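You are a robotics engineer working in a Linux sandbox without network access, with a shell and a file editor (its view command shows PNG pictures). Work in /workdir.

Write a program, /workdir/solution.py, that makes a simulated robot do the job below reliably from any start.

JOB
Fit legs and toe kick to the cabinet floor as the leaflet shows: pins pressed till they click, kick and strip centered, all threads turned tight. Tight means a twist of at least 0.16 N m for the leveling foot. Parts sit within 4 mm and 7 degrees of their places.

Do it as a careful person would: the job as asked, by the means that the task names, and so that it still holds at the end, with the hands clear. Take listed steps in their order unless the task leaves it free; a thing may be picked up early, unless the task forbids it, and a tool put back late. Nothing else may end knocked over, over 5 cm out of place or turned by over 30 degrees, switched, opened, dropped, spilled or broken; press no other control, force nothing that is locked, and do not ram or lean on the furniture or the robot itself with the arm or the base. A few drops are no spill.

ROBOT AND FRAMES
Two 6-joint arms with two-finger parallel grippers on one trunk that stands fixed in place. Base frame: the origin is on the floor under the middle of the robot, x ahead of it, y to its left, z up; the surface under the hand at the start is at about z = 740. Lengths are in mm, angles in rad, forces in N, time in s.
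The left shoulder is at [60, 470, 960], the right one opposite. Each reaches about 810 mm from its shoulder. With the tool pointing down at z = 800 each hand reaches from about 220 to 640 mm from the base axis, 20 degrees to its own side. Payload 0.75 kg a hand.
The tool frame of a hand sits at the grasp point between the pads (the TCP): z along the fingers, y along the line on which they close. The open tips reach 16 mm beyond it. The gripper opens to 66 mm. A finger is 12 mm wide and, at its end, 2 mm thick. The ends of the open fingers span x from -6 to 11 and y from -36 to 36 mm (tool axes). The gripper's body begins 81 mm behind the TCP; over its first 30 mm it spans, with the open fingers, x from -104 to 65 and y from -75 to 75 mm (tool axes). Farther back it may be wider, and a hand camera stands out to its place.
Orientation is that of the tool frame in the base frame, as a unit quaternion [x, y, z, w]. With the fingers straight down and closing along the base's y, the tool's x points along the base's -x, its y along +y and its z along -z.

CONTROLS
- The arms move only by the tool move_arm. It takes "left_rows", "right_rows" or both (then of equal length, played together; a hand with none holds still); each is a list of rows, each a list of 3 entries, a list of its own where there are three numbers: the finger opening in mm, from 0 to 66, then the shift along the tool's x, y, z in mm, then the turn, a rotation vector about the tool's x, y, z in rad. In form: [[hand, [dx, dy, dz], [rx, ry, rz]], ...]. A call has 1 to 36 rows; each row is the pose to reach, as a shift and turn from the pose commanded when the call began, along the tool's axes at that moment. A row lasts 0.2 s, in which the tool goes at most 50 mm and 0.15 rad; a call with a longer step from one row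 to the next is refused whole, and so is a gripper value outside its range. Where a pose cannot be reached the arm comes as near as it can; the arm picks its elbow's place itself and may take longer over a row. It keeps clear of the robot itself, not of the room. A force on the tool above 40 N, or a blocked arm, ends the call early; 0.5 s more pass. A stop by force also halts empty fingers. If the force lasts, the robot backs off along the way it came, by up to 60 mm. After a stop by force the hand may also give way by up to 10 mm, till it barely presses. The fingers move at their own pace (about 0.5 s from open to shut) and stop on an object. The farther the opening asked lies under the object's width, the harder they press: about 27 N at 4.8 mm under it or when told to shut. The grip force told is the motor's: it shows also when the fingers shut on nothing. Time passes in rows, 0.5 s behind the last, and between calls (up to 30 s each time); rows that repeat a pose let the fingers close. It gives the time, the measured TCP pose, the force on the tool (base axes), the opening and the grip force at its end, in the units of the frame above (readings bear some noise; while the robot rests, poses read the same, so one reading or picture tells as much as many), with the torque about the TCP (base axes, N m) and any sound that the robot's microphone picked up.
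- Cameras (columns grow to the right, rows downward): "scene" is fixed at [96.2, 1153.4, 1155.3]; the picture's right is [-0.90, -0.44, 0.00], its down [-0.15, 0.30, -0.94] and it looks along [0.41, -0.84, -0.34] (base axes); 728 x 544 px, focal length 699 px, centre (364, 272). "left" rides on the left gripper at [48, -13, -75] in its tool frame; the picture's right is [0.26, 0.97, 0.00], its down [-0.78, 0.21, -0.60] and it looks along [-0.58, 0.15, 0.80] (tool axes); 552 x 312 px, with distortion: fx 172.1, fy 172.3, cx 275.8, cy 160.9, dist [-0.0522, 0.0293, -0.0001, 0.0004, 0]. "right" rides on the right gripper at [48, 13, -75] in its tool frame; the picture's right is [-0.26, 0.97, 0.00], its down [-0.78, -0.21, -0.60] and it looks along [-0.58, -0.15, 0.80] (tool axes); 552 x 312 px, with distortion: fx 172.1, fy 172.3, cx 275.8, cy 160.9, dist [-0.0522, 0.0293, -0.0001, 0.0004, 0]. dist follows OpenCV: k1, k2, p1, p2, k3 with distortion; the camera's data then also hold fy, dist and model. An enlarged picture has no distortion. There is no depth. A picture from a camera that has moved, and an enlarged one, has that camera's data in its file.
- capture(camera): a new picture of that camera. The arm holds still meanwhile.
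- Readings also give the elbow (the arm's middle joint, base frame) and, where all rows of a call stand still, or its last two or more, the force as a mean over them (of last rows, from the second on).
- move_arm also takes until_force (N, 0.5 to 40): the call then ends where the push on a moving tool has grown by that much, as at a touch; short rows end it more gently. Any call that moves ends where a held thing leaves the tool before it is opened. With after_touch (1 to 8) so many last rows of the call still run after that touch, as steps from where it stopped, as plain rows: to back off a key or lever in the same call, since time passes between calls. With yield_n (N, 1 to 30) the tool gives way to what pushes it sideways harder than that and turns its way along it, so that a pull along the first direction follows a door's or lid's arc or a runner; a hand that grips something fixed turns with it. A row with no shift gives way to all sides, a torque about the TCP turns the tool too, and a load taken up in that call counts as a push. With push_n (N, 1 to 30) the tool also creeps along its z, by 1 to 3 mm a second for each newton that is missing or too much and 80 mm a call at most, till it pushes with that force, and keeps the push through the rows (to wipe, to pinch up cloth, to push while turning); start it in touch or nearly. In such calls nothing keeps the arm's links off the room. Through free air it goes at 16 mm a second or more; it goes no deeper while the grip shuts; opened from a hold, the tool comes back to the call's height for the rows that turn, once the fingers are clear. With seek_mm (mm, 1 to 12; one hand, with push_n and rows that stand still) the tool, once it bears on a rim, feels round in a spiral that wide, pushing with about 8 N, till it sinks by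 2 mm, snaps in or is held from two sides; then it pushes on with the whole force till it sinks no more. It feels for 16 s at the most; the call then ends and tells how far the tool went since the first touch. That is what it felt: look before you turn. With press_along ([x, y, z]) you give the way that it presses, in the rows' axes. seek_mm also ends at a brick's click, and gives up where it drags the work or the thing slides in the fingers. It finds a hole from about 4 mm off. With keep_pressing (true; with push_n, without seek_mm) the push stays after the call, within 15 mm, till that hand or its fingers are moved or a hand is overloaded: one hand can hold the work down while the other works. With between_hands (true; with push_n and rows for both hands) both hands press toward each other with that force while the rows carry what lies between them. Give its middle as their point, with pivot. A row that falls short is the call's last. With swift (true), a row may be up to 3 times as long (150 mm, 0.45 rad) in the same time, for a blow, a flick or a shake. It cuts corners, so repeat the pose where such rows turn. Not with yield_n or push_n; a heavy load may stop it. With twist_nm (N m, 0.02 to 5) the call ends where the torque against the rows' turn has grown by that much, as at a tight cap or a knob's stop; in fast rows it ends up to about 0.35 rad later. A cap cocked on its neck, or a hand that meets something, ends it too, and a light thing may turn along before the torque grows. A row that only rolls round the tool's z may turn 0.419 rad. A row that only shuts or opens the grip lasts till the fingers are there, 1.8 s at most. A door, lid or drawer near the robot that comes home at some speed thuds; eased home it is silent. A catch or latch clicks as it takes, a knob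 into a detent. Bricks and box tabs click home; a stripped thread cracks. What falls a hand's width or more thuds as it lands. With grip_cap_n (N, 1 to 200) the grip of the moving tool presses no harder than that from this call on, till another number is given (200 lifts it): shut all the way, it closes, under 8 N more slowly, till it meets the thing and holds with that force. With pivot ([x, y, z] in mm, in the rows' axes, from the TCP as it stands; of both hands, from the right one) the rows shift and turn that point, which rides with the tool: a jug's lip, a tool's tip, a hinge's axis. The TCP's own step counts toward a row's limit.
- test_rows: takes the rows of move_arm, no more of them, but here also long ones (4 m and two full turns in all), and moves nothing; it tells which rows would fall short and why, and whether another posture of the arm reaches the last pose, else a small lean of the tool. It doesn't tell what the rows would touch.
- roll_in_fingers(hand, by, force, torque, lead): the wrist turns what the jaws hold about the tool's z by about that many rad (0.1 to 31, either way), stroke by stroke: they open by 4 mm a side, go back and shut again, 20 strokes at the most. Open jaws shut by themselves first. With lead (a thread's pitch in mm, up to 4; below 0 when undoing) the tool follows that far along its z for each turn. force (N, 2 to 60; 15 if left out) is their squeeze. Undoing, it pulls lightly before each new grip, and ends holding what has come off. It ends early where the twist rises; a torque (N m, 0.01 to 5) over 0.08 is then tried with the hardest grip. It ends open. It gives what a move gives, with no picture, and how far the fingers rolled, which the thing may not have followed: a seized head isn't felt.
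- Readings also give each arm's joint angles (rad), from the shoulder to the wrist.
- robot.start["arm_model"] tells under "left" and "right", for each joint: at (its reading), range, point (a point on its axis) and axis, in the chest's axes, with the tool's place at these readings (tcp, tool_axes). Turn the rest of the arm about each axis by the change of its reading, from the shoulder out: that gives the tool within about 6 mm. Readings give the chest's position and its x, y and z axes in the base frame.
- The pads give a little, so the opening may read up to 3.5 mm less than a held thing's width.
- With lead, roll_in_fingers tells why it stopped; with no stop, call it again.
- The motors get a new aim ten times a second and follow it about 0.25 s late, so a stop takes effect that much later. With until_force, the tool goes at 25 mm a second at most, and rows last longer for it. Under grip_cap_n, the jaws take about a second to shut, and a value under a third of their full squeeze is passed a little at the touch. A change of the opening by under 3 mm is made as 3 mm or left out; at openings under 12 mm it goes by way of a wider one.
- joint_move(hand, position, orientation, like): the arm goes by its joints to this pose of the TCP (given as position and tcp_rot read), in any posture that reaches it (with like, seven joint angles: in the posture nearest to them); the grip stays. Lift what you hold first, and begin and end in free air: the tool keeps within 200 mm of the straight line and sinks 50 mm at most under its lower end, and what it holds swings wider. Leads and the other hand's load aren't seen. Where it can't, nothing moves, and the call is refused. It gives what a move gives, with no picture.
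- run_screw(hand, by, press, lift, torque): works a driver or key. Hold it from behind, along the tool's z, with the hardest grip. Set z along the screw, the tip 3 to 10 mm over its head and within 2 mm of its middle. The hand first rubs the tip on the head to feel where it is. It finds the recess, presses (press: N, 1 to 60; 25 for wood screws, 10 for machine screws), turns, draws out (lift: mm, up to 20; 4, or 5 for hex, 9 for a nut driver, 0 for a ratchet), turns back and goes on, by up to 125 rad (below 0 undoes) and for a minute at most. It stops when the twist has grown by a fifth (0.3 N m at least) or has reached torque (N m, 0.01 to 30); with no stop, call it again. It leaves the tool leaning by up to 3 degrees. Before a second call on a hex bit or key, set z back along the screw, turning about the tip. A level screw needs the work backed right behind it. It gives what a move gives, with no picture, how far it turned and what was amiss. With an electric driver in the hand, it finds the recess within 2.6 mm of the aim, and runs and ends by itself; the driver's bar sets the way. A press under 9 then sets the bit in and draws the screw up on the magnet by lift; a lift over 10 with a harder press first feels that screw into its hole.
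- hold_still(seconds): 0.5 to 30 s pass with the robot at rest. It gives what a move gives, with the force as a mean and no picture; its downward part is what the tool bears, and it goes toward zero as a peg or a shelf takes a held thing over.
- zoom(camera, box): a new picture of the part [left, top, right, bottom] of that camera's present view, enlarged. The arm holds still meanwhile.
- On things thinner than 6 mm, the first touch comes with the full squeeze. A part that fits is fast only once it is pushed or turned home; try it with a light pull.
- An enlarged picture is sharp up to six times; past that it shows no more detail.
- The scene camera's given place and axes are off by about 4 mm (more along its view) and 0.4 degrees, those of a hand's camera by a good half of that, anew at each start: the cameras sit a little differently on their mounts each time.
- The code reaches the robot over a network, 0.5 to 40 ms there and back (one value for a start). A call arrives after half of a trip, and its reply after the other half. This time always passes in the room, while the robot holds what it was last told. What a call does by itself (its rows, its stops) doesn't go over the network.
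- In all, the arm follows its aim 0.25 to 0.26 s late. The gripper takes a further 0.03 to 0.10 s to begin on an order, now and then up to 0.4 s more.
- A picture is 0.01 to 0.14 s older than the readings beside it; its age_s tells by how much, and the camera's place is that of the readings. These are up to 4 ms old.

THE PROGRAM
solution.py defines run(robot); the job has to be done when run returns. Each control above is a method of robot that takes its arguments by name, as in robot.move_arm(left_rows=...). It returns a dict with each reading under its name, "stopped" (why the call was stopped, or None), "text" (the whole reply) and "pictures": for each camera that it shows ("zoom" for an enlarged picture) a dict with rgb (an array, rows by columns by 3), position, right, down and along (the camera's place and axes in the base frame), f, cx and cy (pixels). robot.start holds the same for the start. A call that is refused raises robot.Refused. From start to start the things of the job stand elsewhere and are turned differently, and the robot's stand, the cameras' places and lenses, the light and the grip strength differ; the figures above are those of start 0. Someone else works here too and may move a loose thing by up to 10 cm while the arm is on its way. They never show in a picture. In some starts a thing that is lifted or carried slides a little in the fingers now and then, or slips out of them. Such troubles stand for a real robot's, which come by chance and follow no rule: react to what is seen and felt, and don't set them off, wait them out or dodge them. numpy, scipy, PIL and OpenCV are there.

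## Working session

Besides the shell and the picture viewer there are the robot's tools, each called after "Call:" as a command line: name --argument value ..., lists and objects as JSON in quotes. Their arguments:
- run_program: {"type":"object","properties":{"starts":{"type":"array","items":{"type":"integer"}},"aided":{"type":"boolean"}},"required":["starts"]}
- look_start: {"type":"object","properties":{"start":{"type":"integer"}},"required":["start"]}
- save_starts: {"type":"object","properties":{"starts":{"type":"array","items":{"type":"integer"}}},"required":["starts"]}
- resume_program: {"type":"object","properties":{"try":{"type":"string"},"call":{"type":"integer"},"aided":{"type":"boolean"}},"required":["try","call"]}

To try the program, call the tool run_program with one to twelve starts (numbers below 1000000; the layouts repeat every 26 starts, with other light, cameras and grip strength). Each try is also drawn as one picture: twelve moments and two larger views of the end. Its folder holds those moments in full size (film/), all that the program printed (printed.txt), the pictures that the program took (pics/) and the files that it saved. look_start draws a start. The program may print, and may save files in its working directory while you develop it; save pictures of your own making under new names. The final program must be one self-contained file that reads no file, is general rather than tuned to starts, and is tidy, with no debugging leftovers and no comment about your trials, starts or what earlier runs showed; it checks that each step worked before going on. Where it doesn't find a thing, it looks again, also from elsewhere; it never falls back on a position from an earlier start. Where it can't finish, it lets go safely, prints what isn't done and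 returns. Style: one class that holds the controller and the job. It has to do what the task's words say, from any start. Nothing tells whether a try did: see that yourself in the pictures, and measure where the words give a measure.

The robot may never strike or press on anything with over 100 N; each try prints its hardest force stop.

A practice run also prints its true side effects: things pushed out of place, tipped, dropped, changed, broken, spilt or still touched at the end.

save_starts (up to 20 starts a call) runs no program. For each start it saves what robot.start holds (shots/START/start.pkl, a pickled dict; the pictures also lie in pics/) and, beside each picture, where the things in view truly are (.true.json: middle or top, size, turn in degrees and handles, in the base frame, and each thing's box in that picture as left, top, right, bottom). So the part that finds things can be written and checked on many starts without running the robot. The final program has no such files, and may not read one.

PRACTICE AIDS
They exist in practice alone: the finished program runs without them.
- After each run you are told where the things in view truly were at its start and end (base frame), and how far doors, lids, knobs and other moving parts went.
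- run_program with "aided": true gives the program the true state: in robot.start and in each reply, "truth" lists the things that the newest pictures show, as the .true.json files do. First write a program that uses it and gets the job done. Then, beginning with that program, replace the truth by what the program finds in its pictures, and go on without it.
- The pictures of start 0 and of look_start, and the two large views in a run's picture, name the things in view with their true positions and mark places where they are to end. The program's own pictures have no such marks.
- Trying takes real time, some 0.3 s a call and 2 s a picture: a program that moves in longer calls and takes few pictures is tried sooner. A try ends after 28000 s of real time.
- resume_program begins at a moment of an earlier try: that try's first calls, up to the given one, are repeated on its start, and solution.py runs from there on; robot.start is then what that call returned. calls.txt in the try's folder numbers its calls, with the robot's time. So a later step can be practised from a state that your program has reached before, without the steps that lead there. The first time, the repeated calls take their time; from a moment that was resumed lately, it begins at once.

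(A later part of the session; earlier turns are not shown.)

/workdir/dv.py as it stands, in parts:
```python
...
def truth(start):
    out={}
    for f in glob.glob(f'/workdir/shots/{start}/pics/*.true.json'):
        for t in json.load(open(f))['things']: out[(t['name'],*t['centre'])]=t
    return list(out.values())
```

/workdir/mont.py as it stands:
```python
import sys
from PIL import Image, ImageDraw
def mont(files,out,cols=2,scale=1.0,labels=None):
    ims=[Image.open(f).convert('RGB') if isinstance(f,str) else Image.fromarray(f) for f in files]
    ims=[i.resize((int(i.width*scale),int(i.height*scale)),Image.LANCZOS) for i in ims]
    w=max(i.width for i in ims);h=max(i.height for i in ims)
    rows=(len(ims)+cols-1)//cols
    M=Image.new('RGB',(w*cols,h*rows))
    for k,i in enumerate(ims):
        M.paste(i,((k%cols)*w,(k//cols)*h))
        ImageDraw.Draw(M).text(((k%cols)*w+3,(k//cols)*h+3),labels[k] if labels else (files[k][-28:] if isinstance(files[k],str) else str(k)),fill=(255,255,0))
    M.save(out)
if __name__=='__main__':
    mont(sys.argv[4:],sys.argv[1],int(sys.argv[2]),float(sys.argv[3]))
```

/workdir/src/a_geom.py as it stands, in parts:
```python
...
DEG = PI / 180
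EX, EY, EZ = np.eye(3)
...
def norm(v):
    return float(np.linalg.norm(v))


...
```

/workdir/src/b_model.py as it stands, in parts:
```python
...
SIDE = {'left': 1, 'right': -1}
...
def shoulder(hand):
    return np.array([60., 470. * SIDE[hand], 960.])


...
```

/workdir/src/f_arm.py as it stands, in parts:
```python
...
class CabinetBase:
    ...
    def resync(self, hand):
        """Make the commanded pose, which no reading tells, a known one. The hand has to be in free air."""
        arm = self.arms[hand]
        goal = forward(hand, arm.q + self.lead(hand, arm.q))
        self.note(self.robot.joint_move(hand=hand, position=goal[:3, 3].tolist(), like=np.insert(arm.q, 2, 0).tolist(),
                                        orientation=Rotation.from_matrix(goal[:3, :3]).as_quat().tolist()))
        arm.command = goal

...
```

Call:
resume_program --try "024_start0" --call 312

```text
start 0: the program ran to its end; ended at 490 s after 74 calls; force stops 0; side effects: none; picture: runs/026_start0/film.png
truly, at the start (base frame, mm): cabinet floor panel middle [410.0, 203.0, 749.0], turned -94.0 degrees; leg socket middle [308.0, 474.0, 757.0], turned 5.0 degrees; square leg middle [484.0, -93.0, 791.0], turned -161.0 degrees; leg socket middle [422.0, 544.0, 757.0], turned 14.0 degrees; square leg middle [633.0, -152.0, 791.0], turned 103.0 degrees; leg socket middle [519.0, 468.0, 757.0], turned 13.0 degrees; square leg middle [473.0, -192.0, 791.0], turned -84.0 degrees; leg socket middle [630.0, 665.0, 757.0], turned 98.0 degrees; square leg middle [590.0, -90.0, 791.0], turned -6.0 degrees; toe kick clip middle [723.0, 585.0, 754.0], turned -84.0 degrees; toe kick clip middle [583.0, 562.0, 754.0], turned -179.0 degrees; toe kick middle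 [649.0, 125.0, 786.0], turned -84.0 degrees; sealing strip middle [577.0, 203.0, 748.0], turned -90.0 degrees; locking pin middle [521.0, 545.0, 748.0], turned -152.0 degrees; leveling foot middle [551.0, -169.0, 752.0], turned -69.0 degrees; locking pin middle [680.0, 464.0, 748.0], turned -171.0 degrees
truly, at the end (base frame, mm): cabinet floor panel middle [410.0, 203.0, 749.0], turned -94.0 degrees; leg socket middle [335.0, 341.0, 766.0], turned -94.0 degrees; square leg middle [454.0, 48.0, 813.0], turned -95.0 degrees; leg socket middle [475.0, 331.0, 766.0], turned -96.0 degrees; square leg middle [633.0, -152.0, 791.0], turned 103.0 degrees; leg socket middle [456.0, 66.0, 766.0], turned 85.0 degrees; square leg middle [477.0, 349.0, 813.0], turned 173.0 degrees; leg socket middle [316.0, 77.0, 766.0], turned 86.0 degrees; square leg middle [590.0, -90.0, 791.0], turned -6.0 degrees; toe kick clip middle [490.0, 347.0, 798.0], turned -97.0 degrees; toe kick clip middle [468.0, 47.0, 798.0], turned -95.0 degrees; toe kick middle [649.0, 125.0, 786.0], turned -84.0 degrees; sealing strip middle [577.0, 203.0, 748.0], turned -90.0 degrees; locking pin middle [521.0, 545.0, 748.0], turned -152.0 degrees; leveling foot middle [477.0, 349.0, 864.0], turned 61.0 degrees; locking pin middle [680.0, 464.0, 748.0], turned -171.0 degrees
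```

```bash
cd /workdir; cut -c1-220 runs/026_start0/log.txt | sed 's/  */ /g'
```

```text
[ 10 #314] peck [-0.1 -0.5 -0.4] -6.19 [ 0.1 -0.1 2.2]
[ 16 #315] sink 5.61 [0.8 0.1 3. ] [-0.2 0.5 5.6 0.1 0.2 -0.3]
[ 26 #317] set_fingers 60.0 -> 60.1
[ 29 #319] FOOT [-0.2 0.2 94.9] 0.76
[ 29 #319] left 33
[ 45 #325] settle [ 0.5 -0.6 0.3] trim [-2. -1. -0. -2. 2. 1.]
[ 45 #325] STATE ready
[ 52 #326] set_fingers 0 -> 43.8
[ 52 #326] shut q5 2.76 lag [ 0.3 -7.9 -4.6 0.7 -0.6 0.7] tq [ 4. 17. 2.] F [0.4 0.1 1.8] w 43.8 8.1 None 416.0
[ 97 #329] turned q5 -2.82 lag [ 1.3 -18.4 -9.6 -2.5 1.3 -11.1] tq [-15. -22. 3.] F [-2. 1.1 -3.3] w 43.5 7.4 None 421.5
[ 105 #330] set_fingers 58 -> 57.5
[ 106 #331] FOOT [-0. 0. 93.6] 0.75
[ 117 #334] back q5 2.75 lag [ 1.6 -13.7 -8.3 -2.5 3.2 7.7] tq [-2. 6. 4.] F [ 4. -1.2 0.6] w 57.5 0.0 None 428.1
[ 117 #334] [ 1. 1. 1.7 -0.1 -0.3 -0.1]
[ 125 #335] set_fingers 0 -> 44.9
[ 125 #335] shut q5 2.76 lag [ 2. -13.8 -9.1 -1.5 5.3 6.1] tq [ 5. 16. -4.] F [ 3.1 -0.8 0.5] w 44.9 5.0 None 429.6
[ 176 #338] turned q5 -2.82 lag [ 0.1 -14.9 -6.7 -2.5 -1.2 -7.3] tq [ -2. -18. 1.] F [-2.1 0.5 -0.9] w 44.9 4.6 None 435.8
[ 181 #339] set_fingers 58 -> 58.0
[ 183 #340] FOOT [-0.2 0.3 91.8] 0.75
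[ 193 #343] back q5 2.76 lag [ 0.2 -11.8 -7.2 0.5 1.3 4.4] tq [ 2. 15. -1.] F [ 3.1 -1.1 1.2] w 58.0 0.0 None 441.9
[ 193 #343] [ 1.1 0.9 2.8 0. -0.4 -0. ]
[ 203 #344] set_fingers 0 -> 44.8
[ 203 #344] shut q5 2.76 lag [ 0.6 -12. -8. 0.5 -1.7 -0.2] tq [12. 19. -4.] F [-0.1 0.1 0.1] w 44.8 5.1 None 443.6
[ 259 #347] turned q5 -2.82 lag [ 0.2 -13.2 -5.7 -2.5 2.2 -5.2] tq [ 6. 16. 7.] F [ 4.2 -1.3 0.7] w 44.8 4.8 None 449.6
[ 269 #348] set_fingers 58 -> 57.8
[ 271 #349] FOOT [-0.1 0.1 90.9] 0.77
[ 284 #352] back q5 2.76 lag [ 1.9 -10. -6.4 -1.5 -0.4 6. ] tq [ 0. 22. -1.] F [ 3.2 -0.8 1.1] w 57.8 0.0 None 456.1
[ 284 #352] [ 1.3 1.2 3.8 -0.1 -0.4 0. ]
[ 296 #353] set_fingers 0 -> 44.9
[ 296 #353] shut q5 2.76 lag [ 1.4 -9.9 -6.5 -1.5 1.7 2.6] tq [ 1. -13. 0.] F [0.1 0. 0.2] w 44.9 6.2 None 457.9
[ 326 #354] TEXT move_arm stopped in row 8 (left hand): the torque grew by the amount asked; the commanded pose is now the measured one
[ 326 #354] turned q5 0.58 lag [0. 0. 0. 0. 0. 0.] tq [ 8. 15. -12.] F [ 3.2 -0.7 0.7] w 45.4 4.1 stopped in row 8 (left hand): the torque grew by the amount asked; the commanded pose is now the measured one 460.6
[ 344 #355] relaxed q5 0.59 lag [ -1.6 -17.8 -4. -2.1 -5.6 -6.1] tq [ -3. -21. -14.] F [-2.3 0.2 -5.7] w 44.9 4.9 None 462.0
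[ 351 #356] set_fingers 58 -> 58.0
[ 353 #357] FOOT [-0.1 0.1 91.1] 0.74
[ 375 #360] settle [ 0.3 0.8 -1. ] trim [ -3. 13. 8. -1. -1. -23.]
[ 390 #361] set_fingers 0 -> 44.4
[ 390 #361] shut q5 1.89 lag [ -0.7 6.1 6.4 1.5 -0.8 -22.6] tq [ 8. 38. -1.] F [ 3. -0.7 6. ] w 44.4 26.8 None 470.8
[ 390 #361] STATE seated
[ 400 #362] 0 q5 1.88 lag [ -1. 6. 6.5 1.5 -0.8 -24.8] tq [ 8. 37. 0.] F [ 4.8 -2.1 7.9] w 44.4 26.4 None 471.5
[ 411 #363] 1 q5 1.87 lag [ 2.4 6. 6.5 -4.5 -0.9 -24.4] tq [ 2. -7. 5.] F [-3.5 0.5 5.3] w 44.4 27.3 None 472.2
[ 420 #364] 2 q5 1.86 lag [ 0.3 6.3 6.4 -0.5 -1. -35.6] tq [-2. 11. 12.] F [1.9 0. 5.9] w 44.4 27.3 None 473.0
[ 430 #365] 3 q5 1.85 lag [ 0.4 7. 4.8 -0.5 1.8 -35.5] tq [10. 46. 11.] F [ 5.9 -1.2 9. ] w 44.4 26.9 None 473.7
[ 440 #366] 4 q5 1.82 lag [ 1.9 8.4 2.5 -4.5 4.7 -26. ] tq [-12. 7. 11.] F [0.8 0.4 7.1] w 44.4 26.9 None 474.5
[ 450 #367] 5 q5 1.81 lag [ -0.4 8.2 2.9 -0.5 4.6 -31.3] tq [ 7. 36. 10.] F [ 2.8 -0.8 8.2] w 44.4 26.5 None 475.2
[ 460 #368] 6 q5 1.8 lag [ 3.1 8.4 2.6 -5.5 4.6 -28.8] tq [-8. 21. 12.] F [ 1.2 -0.5 6.6] w 44.4 26.9 None 475.9
[ 470 #369] 7 q5 1.8 lag [ -0.1 8.3 2.7 -0.5 4.6 -46.1] tq [-2. 27. 21.] F [ 1.6 -0.3 7.9] w 44.4 27.1 None 476.7
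[ 479 #370] 8 q5 1.78 lag [ 1.6 8.3 2.7 -2.5 4.6 -47.3] tq [-6. 24. 28.] F [ 1.5 -0.3 6.7] w 44.4 27.3 None 477.4
[ 489 #371] 9 q5 1.78 lag [ 1.3 8. 3.3 -2.5 3.4 -59.5] tq [-13. 13. 30.] F [ 1.1 -0.4 5.7] w 44.4 26.7 None 478.2
[ 498 #372] 10 q5 1.77 lag [ 0.7 8.2 3.3 -0.5 3.2 -61.1] tq [-11. 22. 32.] F [ 4.5 -2.3 6.5] w 44.4 26.8 None 478.9
[ 508 #373] 11 q5 1.75 lag [ 0.7 8.5 2.8 -0.5 3.3 -57.2] tq [-11. -23. 31.] F [-0.6 0.6 3. ] w 44.4 26.8 None 479.7
[ 518 #374] 12 q5 1.72 lag [ 1. 8.9 2.2 -0.5 4.6 -64.9] tq [-12. 13. 37.] F [ 1.6 -1.5 4. ] w 44.4 27.0 None 480.4
[ 528 #375] 13 q5 1.68 lag [ 1.2 8.9 2.1 -0.5 4.6 -64.7] tq [-5. 11. 42.] F [-0.2 0. 4.7] w 44.4 27.0 None 481.1
[ 540 #376] 14 q5 1.66 lag [ 3.9 9.1 4.1 -4.5 0.4 -89. ] tq [ -5. -26. 63.] F [-3.6 1.2 1.7] w 44.4 26.1 None 482.0
[ 549 #377] 15 q5 1.65 lag [ 4.1 9. 3.9 -4.5 0.8 -119.7] tq [ 2. 16. 86.] F [ 3. -1.7 4.2] w 44.4 27.4 None 482.7
[ 558 #378] 16 q5 1.6 lag [ 6.7 8.3 4.7 -4.5 0.7 -105.2] tq [-2. 10. 81.] F [-0.7 -1.2 3.4] w 44.4 26.7 None 483.5
[ 566 #379] 17 q5 1.56 lag [ 8. 9. 3.5 -4.5 3.1 -104.9] tq [-4. 14. 81.] F [ 3.9 -1.2 4.3] w 44.2 27.1 None 484.2
[ 575 #380] 18 q5 1.52 lag [ 7.7 8.5 3.5 -2.5 5.6 -106.2] tq [ 2. 26. 78.] F [ 4.6 -0.9 4.5] w 44.2 26.4 None 484.9
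[ 584 #381] 19 q5 1.47 lag [ 10.1 8.6 3.3 -5.5 5.7 -102.8] tq [ -5. -31. 76.] F [-1.5 0.8 2.2] w 44.1 26.0 None 485.7
[ 593 #382] 20 q5 1.45 lag [ 10.7 6.6 5.5 -5.5 3.5 -114.2] tq [ 0. 19. 87.] F [ 6.6 -1.5 5.8] w 44.1 26.4 None 486.4
[ 602 #383] 21 q5 1.41 lag [ 10.8 8.2 2.5 -5.5 8.9 -119.1] tq [ 2. 22. 91.] F [ 5.8 -1.2 5.3] w 44.1 26.4 None 487.2
[ 627 #385] set_fingers 58 -> 58.1
[ 629 #386] FOOT [-0.3 0.4 90.3] 0.73
```

```bash
cd /workdir
cat > t6.py <<'E'
exec(open('dv.py').read())
for s in range(13):
    T=truth(s);k=[t for t in T if t['name']=='toe kick'];p=[t for t in T if t['name'].startswith('cabinet')][0];st=[t for t in T if t['name']=='sealing strip']
    out=[]
    for t,z in ((k,808),(st,749)):
        if not t: out.append(None);continue
        t=t[0];c=np.array(t['centre']);y=t['yaw']*DEG;d=np.array([np.cos(y),np.sin(y),0]);d*=np.sign(d[1]);row=[]
        for hand in SIDE:
          for off,tilt in ((0,30),(0,45),(0,58),(25,58),(50,58))[:5 if hand=='left' else 0]:
            w=np.r_[c[:2],z]+d*SIDE[hand]*(off+204*np.sin(tilt*DEG))+EZ*204*np.cos(tilt*DEG);row.append(int(norm(w-shoulder(hand))))
        out.append((c[:2].astype(int).tolist(),int(t['yaw']),row))
    print(s,'panel',p['centre'][:2],p['yaw'],'kick',out[0],'strip',out[1])
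E
python3 t6.py
```

```text
0 panel [410.0, 203.0] -94.0 kick ([649, 125], -84, [628, 608, 598, 588, 580]) strip ([577, 203], -90, [543, 535, 535, 531, 528])
1 panel [422.0, 205.0] -88.0 kick ([641, 180], -96, [621, 613, 612, 610, 609]) strip ([578, 200], -90, [545, 537, 536, 533, 530])
2 panel [415.0, 100.0] -90.0 kick ([631, 123], -89, [620, 603, 595, 588, 582]) strip ([578, 85], -91, [592, 577, 571, 563, 556])
3 panel [408.0, 102.0] -94.0 kick ([660, 89], -91, [663, 647, 639, 632, 625]) strip ([607, 170], -90, [582, 572, 570, 565, 561])
4 panel [403.0, 222.0] -91.0 kick ([630, 223], -94, [595, 589, 588, 587, 587]) strip ([572, 230], -92, [534, 530, 532, 530, 530])
5 panel [391.0, 88.0] -92.0 kick ([635, 99], -90, [635, 618, 609, 602, 595]) strip ([550, 65], -90, [577, 559, 551, 541, 532])
6 panel [413.0, 179.0] -94.0 kick ([643, 192], -89, [607, 595, 591, 586, 583]) strip ([581, 256], 89, [535, 532, 535, 534, 534])
7 panel [374.0, 137.0] -91.0 kick ([578, 154], -91, [562, 548, 542, 536, 531]) strip ([528, 150], -90, [517, 504, 501, 494, 488])
8 panel [345.0, 148.0] -89.0 kick ([580, 141], -87, [563, 544, 536, 528, 521]) strip ([513, 169], -92, [499, 488, 487, 482, 478])
9 panel [403.0, 156.0] -89.0 kick ([659, 150], -97, [649, 641, 639, 636, 635]) strip ([571, 181], -87, [540, 528, 525, 519, 514])
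10 panel [397.0, 163.0] -90.0 kick ([611, 174], -97, [596, 588, 587, 585, 584]) strip ([685, 197], 88, [652, 646, 647, 644, 643])
11 panel [407.0, 183.0] -92.0 kick ([659, 194], -88, [620, 608, 603, 598, 595]) strip ([604, 141], 90, [590, 578, 575, 568, 563])
12 panel [352.0, 53.0] -93.0 kick ([596, 46], -93, [630, 611, 601, 592, 585]) strip ([519, 153], -90, [508, 494, 491, 485, 479])
```

```bash
cd /workdir && ls && wc -l src/*
```

```text
__pycache__
build.sh
calib1.py
calib2.py
dbg.py
devlib.py
dims.py
dv.py
exp.py
explib.py
fing.py
fing2.py
fr2.py
fr3.py
fr4.py
fr5.py
fr6.py
fric.py
mkstate.py
mont.py
off.py
pics
runs
shots
solution.py
src
start0
t1.py
t2.py
t3.py
t4.py
t5.py
t6.py
tmp
  196 src/a_geom.py
  144 src/b_model.py
  165 src/c_vis.py
  219 src/d_find.py
   66 src/e_grasp.py
  193 src/f_arm.py
  196 src/g_look.py
   89 src/h_plan.py
  114 src/i_pick.py
  124 src/j_place.py
   26 src/k_screw.py
 1532 total
```

```bash
cd /workdir && cat src/a_geom.py src/b_model.py
```

```text
"""Fit legs, clips, feet, toe kick and sealing strip to a cabinet floor panel with two arms."""
from functools import lru_cache
from types import SimpleNamespace as Record

import cv2
import numpy as np
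from scipy.optimize import least_squares
from scipy.spatial import ConvexHull
from scipy.spatial.transform import Rotation

PI = np.pi
DEG = PI / 180
EX, EY, EZ = np.eye(3)


# ---------------------------------------------------------------- rigid frames

def turn(vector):
    return cv2.Rodrigues(np.asarray(vector, float))[0]


def rotvec(R):
    return Rotation.from_matrix(R[:3, :3]).as_rotvec()


def frame(p=(0, 0, 0), R=None):
    T = np.eye(4)
    T[:3, 3] = p
    if R is not None:
        T[:3, :3] = R
    return T


def inv(T):
    return frame(-T[:3, 3] @ T[:3, :3], T[:3, :3].T)


def apply(T, P):
    return np.asarray(P) @ T[:3, :3].T + T[:3, 3]


def moved(T, shift):
    return frame(T[:3, 3] + shift, T[:3, :3])


def nudged(T, x):
    """T shifted by x[:3] and turned about its origin by x[3:], both in the outer axes."""
    return frame(T[:3, 3] + x[:3], turn(x[3:]) @ T[:3, :3])


def gap(A, B):
    """The nudge that takes B to A."""
    return np.r_[A[:3, 3] - B[:3, 3], rotvec(A[:3, :3] @ B[:3, :3].T)]


def unit(v):
    v = np.asarray(v, float)
    return v / np.maximum(np.linalg.norm(v, axis=-1, keepdims=True), 1e-9)


def norm(v):
    return float(np.linalg.norm(v))


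def skew(v):
    return np.cross(np.eye(3), v)


def angle_between(a, b):
    return float(np.arccos(np.clip(unit(a) @ unit(b), -1, 1)))


def aligning(a, b):
    """The least rotation that takes direction a to direction b."""
    return turn(unit(np.cross(a, b)) * angle_between(a, b))


def heading(T):
    return float(np.arctan2(T[1, 0], T[0, 0]))


def upright(T, z):
    """T set level at height z."""
    return frame([*T[:2, 3], z], turn(EZ * heading(T)))


def spread(mm, degrees, axes=np.eye(3), lever=(0, 0, 0)):
    """Covariance of a nudge, given along axes, with the turns about a point at lever from the origin."""
    M = np.kron(np.eye(2), axes)
    M[:3, 3:] = skew(lever) @ axes
    sigma = np.r_[np.broadcast_to(mm, 3), np.broadcast_to(degrees, 3) * DEG]
    return M @ np.diag(sigma ** 2) @ M.T


# ---------------------------------------------------------------- shapes

def shape(boxes=(), rods=(), wedges=(), rings=(), patches=(), step=1.5):
    """Convex solids with sampled edges.

    boxes: x0, x1, y0, y1, z0, z1, edge radius. rods: x, y, z0, z1, radius, edge radius.
    wedges: two level rectangles x0, x1, y0, y1, z. rings: x, y, z, radius of a bore.
    patches: x0, x1, y0, y1, z of a label.
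    """
    corners, edges = [], []

    def line(a, b, n1, n2, bevel, flat=False):
        count = max(1, round(norm(b - a) / step))
        for t in (np.arange(count) + .5) / count:
            edges.append([*(a + t * (b - a)), *unit(b - a), *n1, *n2, bevel, flat])

    def circle(x, y, z, radius, n1, side, bevel, flat=False):
        for a in np.linspace(0, 2 * PI, max(14, round(2 * PI * radius / step)), endpoint=False):
            out = np.array([np.cos(a), np.sin(a), 0])
            edges.append([*([x, y, z] + radius * out), *np.cross(EZ, out), *n1, *(side * out), bevel, flat])

    def face_normal(grid, axis, side):
        face = grid.take(side, axis)
        normal = unit(np.cross(face[1, 1] - face[0, 0], face[1, 0] - face[0, 1]))
        return normal * np.sign(normal @ (face.mean((0, 1)) - grid.mean((0, 1, 2))))

    for low, high, bevel in [((*b[:4], b[4]), (*b[:4], b[5]), b[6]) for b in boxes] + [(*w, 0) for w in wedges]:
        grid = np.array([[[[r[i], r[2 + j], r[4]] for r in (low, high)] for j in (0, 1)] for i in (0, 1)], float)
        corners.append(grid.reshape(8, 3))
        for i, j in ((0, 1), (0, 2), (1, 2)):
            for si, sj in np.ndindex(2, 2):
                line(*grid.take(sj, j).take(si, i), face_normal(grid, i, si), face_normal(grid, j, sj), bevel)
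    for x, y, z0, z1, radius, bevel in rods:
        a = np.linspace(0, 2 * PI, 16, endpoint=False)
        corners.append(np.array([[x + radius * np.cos(t), y + radius * np.sin(t), z] for t in a for z in (z0, z1)]))
        circle(x, y, z0, radius, -EZ, 1, bevel)
        circle(x, y, z1, radius, EZ, 1, bevel)
    for x, y, z, radius in rings:
        circle(x, y, z, radius, EZ, 0, 0, True)
    for x0, x1, y0, y1, z in patches:
        loop = np.array([[x0, y0, z], [x1, y0, z], [x1, y1, z], [x0, y1, z]], float)
        for a, b in zip(loop, np.roll(loop, 1, 0)):
            line(a, b, EZ, 0 * EZ, 0, True)
    planes = [np.unique(ConvexHull(c).equations.round(5), axis=0) for c in corners]
    points = np.vstack(corners)
    s = Record(corners=corners, planes=np.vstack(planes), first=np.cumsum([0] + [len(p) for p in planes[:-1]]),
               rods=rods, step=step, low=points.min(0), high=points.max(0), edges=np.reshape(edges, (-1, 14)))
    s.middle, s.radius = (s.low + s.high) / 2, norm(s.high - s.low) / 2
    p, n1, n2 = s.edges[:, :3], s.edges[:, 6:9], s.edges[:, 9:12]
    filled = sum(distance(s, p + .3 * (a * n1 + b * n2)) < 0 for a in (-1, 1) for b in (-1, 1))
    s.edges[filled != 1, 12] = 0
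    s.edges[filled == 3, 6:12] = 0
    s.edges = s.edges[(filled % 2 == 1) | (s.edges[:, 13] > 0)]
    return s


def distance(s, P):
    """Lower bound of the distance from points to a shape; below zero inside it."""
    return np.maximum.reduceat(P @ s.planes[:, :3].T + s.planes[:, 3], s.first, axis=1).min(1)


def hidden(s, P, eye, skin=.25):
    """Which points the shape hides from the eye (all in the shape's frame)."""
    height = P @ s.planes[:, :3].T + s.planes[:, 3] + skin
    rate = (eye - P) @ s.planes[:, :3].T
    t = -height / np.where(abs(rate) < 1e-9, 1e-9, rate)
    enter = np.maximum.reduceat(np.where(rate <= -1e-9, t, 0), s.first, axis=1)
    leave = np.minimum.reduceat(np.where(rate > -1e-9, t, 1), s.first, axis=1)
    return (np.maximum(enter, 0) < np.minimum(leave, 1)).any(1)


def outline(s, eye):
    """Points, tangents and weights of the edges that a shape shows to an eye in its own frame."""
    e = s.edges
    P, D, n1, n2, bevel = e[:, :3], e[:, 3:6], e[:, 6:9], e[:, 9:12], e[:, 12:13]
    ray = unit(eye - P)
    f1, f2 = (n1 * ray).sum(1), (n2 * ray).sum(1)
    rim = f1 * f2 < 0
    side = unit(np.cross(D, ray))
    side *= np.sign((side * (n1 + n2)).sum(1))[:, None]
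    P = P + bevel * (np.where(rim[:, None], side, unit(n1 + n2)) - n1 - n2)
    front = (np.maximum(f1, f2) > .02) | ~n1.any(1)
    weight = np.where(rim | (e[:, 13] > 0), 1, np.where(n1.any(1) & (e[:, 12] < .6), .5, .25))
    test, P, D, weight = [e[front, :3]], [P[front]], [D[front]], [weight[front]]
    for x, y, z0, z1, radius, bevel in s.rods:
        away = eye[:2] - [x, y]
        if norm(away) > 1.05 * radius:
            z = np.arange(z0 + bevel + .5, z1 - bevel, s.step)
            for a in np.arctan2(away[1], away[0]) + np.arccos(radius / norm(away)) * np.array([-1, 1]):
                P.append(np.c_[np.tile([x + radius * np.cos(a), y + radius * np.sin(a)], (len(z), 1)), z])
                test.append(P[-1])
                D.append(np.tile(EZ, (len(z), 1)))
                weight.append(np.ones(len(z)))
    seen = ~hidden(s, np.vstack(test), eye)
    return np.vstack(P)[seen], np.vstack(D)[seen], np.concatenate(weight)[seen]


def tube(outer, inner, z0, z1, bevel=0):
    """The four walls of a square tube, by its half widths."""
    return [(-outer, outer, inner, outer, z0, z1, bevel), (-outer, outer, -outer, -inner, z0, z1, bevel),
            (inner, outer, -inner, inner, z0, z1, bevel), (-outer, -inner, -inner, inner, z0, z1, bevel)]


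# ---------------------------------------------------------------- the things of the job

TABLE = 740.
PANEL_TOP = TABLE + 18
CORNERS = [(x, y) for y in (55, -85) for x in (-150, 150)]
SOCKET_SEATS = [frame([x, y, 0], turn(EZ * PI * (x > 0))) for x, y in CORNERS]
KICK_LINE, KICK_BOTTOM = 89.85, 29.2
BORES = [(side * x, row + y, 0, 3.9) for side in (-1, 1) for row in (55, -85)
         for x, y in ((162, 13), (162, -13), (124, 0), (106, 0))]
SHAPES = {
    'panel': shape([(-190, 190, -125, 125, -18, 0, 0)], rings=BORES, step=2.5,
                   patches=[(-65, 65, 53, 71, 0), (-55, 55, -40, 0, 0)]),
    'socket': shape([(-21, 56, -21, 21, 0, 4, .3), *tube(18.45, 14.45, 4, 26, .3)], rings=[(44, 0, 4, 4.6)],
                    rods=[(x, y, -9, 0, 3.4, .9) for x, y in ((-12, 13), (-12, -13), (26, 0))]),
    'pin': shape(rods=[(0, 0, 0, 14, 8, 1.5), (0, 0, -14.3, 0, 3.5, 1.9)], step=1),
    'leg': shape([(-14, 14, -14, 14, 0, 90, 1)], [(0, 0, 90, 102, 4.4, .5)]),
    'clip': shape([*tube(18.5, 14.45, 0, 24, .3), (-14, 14, 18.5, 28.5, 0, 28, .7),
                   (-14, 14, 28.5, 41.2, 0, 3.2, .2), (-14, 14, 41.2, 45.8, 0, 28, .7)]),
    'foot': shape(rods=[(0, 0, 0, 16.3, 16.6, 0), (0, 0, 16.3, 24, 23, 1)]),
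    'kick': shape([(-190, 190, -6, 6, 0, 80, 1)], step=3),
    'strip': shape([(-190, 190, -9.6, 9.6, 12, 16, .9), (-190, 190, 6.5, 9.6, 0, 12, .9),
                    (-190, 190, -9.6, -6.5, 0, 12, .9)], step=3),
    'block': shape([(-100, 100, -18, 18, 0, 20, 0)], rings=[(x, 0, 20, 4.2) for x in (-75, -25, 25, 75)], step=2.5),
    'stand': shape([(-80, 80, -17, 17, 0, 6, 0), (-80, 80, -17, -6.5, 6, 18, 0), (-80, 80, 6.5, 17, 6, 18, 0)], step=3),
    'leaflet': shape([(0, 3, -206, 206, 0, 295, 0)], step=4),
    'platform': shape([(-300, 172, -700, 700, 0, 835, 0)], [(60, y, 835, 990, 95, 0) for y in (-470, 470)], step=200),
}
LEAFLET_LEAN = turn(EY * 30 * DEG)
BODY = shape([(-30, 30, -77, 77, -108, -76, 0), (-115, -30, -25, 25, -140, -92, 0),
              (30, 65, -30, 30, -105, -68, 0), (-35, 35, -35, 35, -230, -108, 0)], step=14)
PAD_X = 3.
FINGER_TIP = np.array([PAD_X, 0, 16])


@lru_cache(None)
def fingers(opening, grow=0.):
    """Both fingers in the tool frame, thickened by grow."""
    def level(side, x0, x1, thick, z):
        return (PAD_X + x0 - grow, PAD_X + x1 + grow, *sorted(side * np.array([opening / 2, opening / 2 + thick + grow])), z)
    return shape(wedges=[w for side in (-1, 1) for w in (
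        (level(side, -22, 21, 25, -50), level(side, -5, 5, 2, 16 + grow)),
        (level(side, -26, 22, 26, -80), level(side, -22, 23, 26, -45)))], step=7)


def finger_tips(opening):
    tips = shape(wedges=[((PAD_X - 11, PAD_X + 12, *sorted(side * (opening / 2 + np.array([.8, 11.5]))), -14),
                          (PAD_X - 5, PAD_X + 5, *sorted(side * (opening / 2 + np.array([0, 1.7]))), 16))
                         for side in (-1, 1)], step=1)
    tips.edges = tips.edges[tips.edges[:, 2] > -6]
    return tips


def skin_points(s, spacing):
    """Points spread over the edges and faces of a shape."""
    points = [s.edges[:, :3], *s.corners]
    for c in s.corners:
        a, b = c[np.array(np.triu_indices(len(c), 1))[:, ::1 if len(c) == 8 else 5]]
        points += [a + t * (b - a) for t in np.linspace(0, 1, 2 + int(np.ptp(c, axis=0).max() / spacing))]
    points = np.vstack(points)
    return points[np.unique(np.round(points / spacing), axis=0, return_index=True)[1]]


@lru_cache(None)
def hand_points(opening):
    jaws = fingers(opening)
    return np.vstack([skin_points(BODY, 16), *BODY.corners, skin_points(jaws, 7), *jaws.corners])


@lru_cache(None)
def part_points(kind):
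    s = SHAPES[kind]
    return np.vstack([skin_points(s, 7 if s.radius < 100 else 12), *s.corners])


# ---------------------------------------------------------------- arm kinematics

SIDE = {'left': 1, 'right': -1}
OTHER = {'left': 'right', 'right': 'left'}
UPPER_ARM, FOREARM, HAND, ELBOW_SET = np.hypot(300, 59.55), 300., 199.8, np.arctan2(59.55, 300)
LOWEST_JOINTS = np.array([-2., -1.2, .33, -2.3, .25, -2.9])
HIGHEST_JOINTS = np.array([2., 1.17, 3., 2.3, 2.1, 2.9])
PLAY = np.array([2.7, 6.3, 7, 3, 3.5, 2.5]) / 1000
PLAY_UNDER_WEIGHT = np.array([0, .9, 0, 0, 0, 0]) / 1000
SAG = np.array([0, -2.3, -2.2, -12, -6, 0]) / 1000
STIFFNESS = np.array([55., 265, 250, 25, 90, 10])
MIDDLE_JOINTS = np.array([.6, .4, 1.5, 0, 1.2, .5])


def shoulder(hand):
    return np.array([60., 470. * SIDE[hand], 960.])


def chain(hand, q):
    """Tool pose, joint axes and points on them, for joint angles q."""
    mirror = -SIDE[hand]
    base = turn(EZ * mirror * q[0])
    arm = base @ turn(EY * (q[1] + q[2] - PI / 2))
    rolled = arm @ turn(EX * mirror * q[3])
    R = rolled @ turn(EY * q[4]) @ turn(EX * mirror * q[5]) @ turn(EY * PI / 2)
    root = shoulder(hand)
    elbow = root + base @ [np.sin(q[1] + ELBOW_SET), 0, np.cos(q[1] + ELBOW_SET)] * UPPER_ARM
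    wrist = elbow + arm[:, 0] * FOREARM
    axes = np.array([mirror * EZ, base[:, 1], base[:, 1], mirror * arm[:, 0], rolled[:, 1], mirror * R[:, 2]])
    return frame(wrist + R[:, 2] * HAND, R), axes, np.array([root, root, elbow, wrist, wrist, wrist])


def forward(hand, q):
    return chain(hand, q)[0]


def inverse(hand, T):
    """Joint angles for tool poses with the elbow up; beyond reach the arm is left stretched."""
    mirror = -SIDE[hand]
    x, y, z = np.moveaxis(T[..., :3, 3] - T[..., :3, 2] * HAND - shoulder(hand), -1, 0)
    d = np.clip(np.sqrt(x * x + y * y + z * z), 50, UPPER_ARM + FOREARM - 1e-6)
    swing = np.arctan2(y, x)
    rise = np.arccos((UPPER_ARM ** 2 + d * d - FOREARM ** 2) / (2 * UPPER_ARM * d))
    bend = np.arccos((d * d - UPPER_ARM ** 2 - FOREARM ** 2) / (2 * UPPER_ARM * FOREARM))
    q1, q2 = np.arctan2(np.hypot(x, y), z) - rise - ELBOW_SET, bend + ELBOW_SET
    c, s, cp, sp = np.cos(swing), np.sin(swing), np.sin(q1 + q2), -np.cos(q1 + q2)
    axes = np.moveaxis(np.array([[c * cp, s * cp, -sp], [-s, c, 0 * c], [c * sp, s * sp, cp]]), (0, 1), (-2, -1))
    M = axes @ T[..., :3, :3]
    return np.stack([mirror * swing, q1, q2, mirror * np.arctan2(M[..., 1, 2], -M[..., 2, 2]),
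                     np.arccos(np.clip(M[..., 0, 2], -1, 1)), mirror * np.arctan2(M[..., 0, 1], -M[..., 0, 0])], -1)


def weight_on(hand, q):
    """The torque of the arm's own weight on each joint, to scale."""
    T, axes, points = chain(hand, q)
    masses = ((points[1] + points[2]) / 2, (points[2] + points[3]) / 2, T[:3, 3] - 120 * T[:3, 2])
    return sum(((c - points)[:, 1::-1] * axes[:, :2] * [-1, 1]).sum(1) * (np.arange(6) <= last)
               for c, last in zip(masses, (1, 2, 4))) / 110


def joint_error(hand, q, error):
    """True minus read joint angles; error holds offsets, gains and sag under the arm's weight."""
    return error[:6] + error[6:12] * (q - MIDDLE_JOINTS) + error[12:18] * weight_on(hand, q)


def pointing(yaw, tilt=0., roll=0.):
    """Tool axes: fingers down, turned by yaw, their tips swung forward by tilt and to the left by roll."""
    return turn(EZ * yaw) @ turn(-EY * tilt) @ turn(EX * roll) @ np.diag([-1., 1, -1])
```

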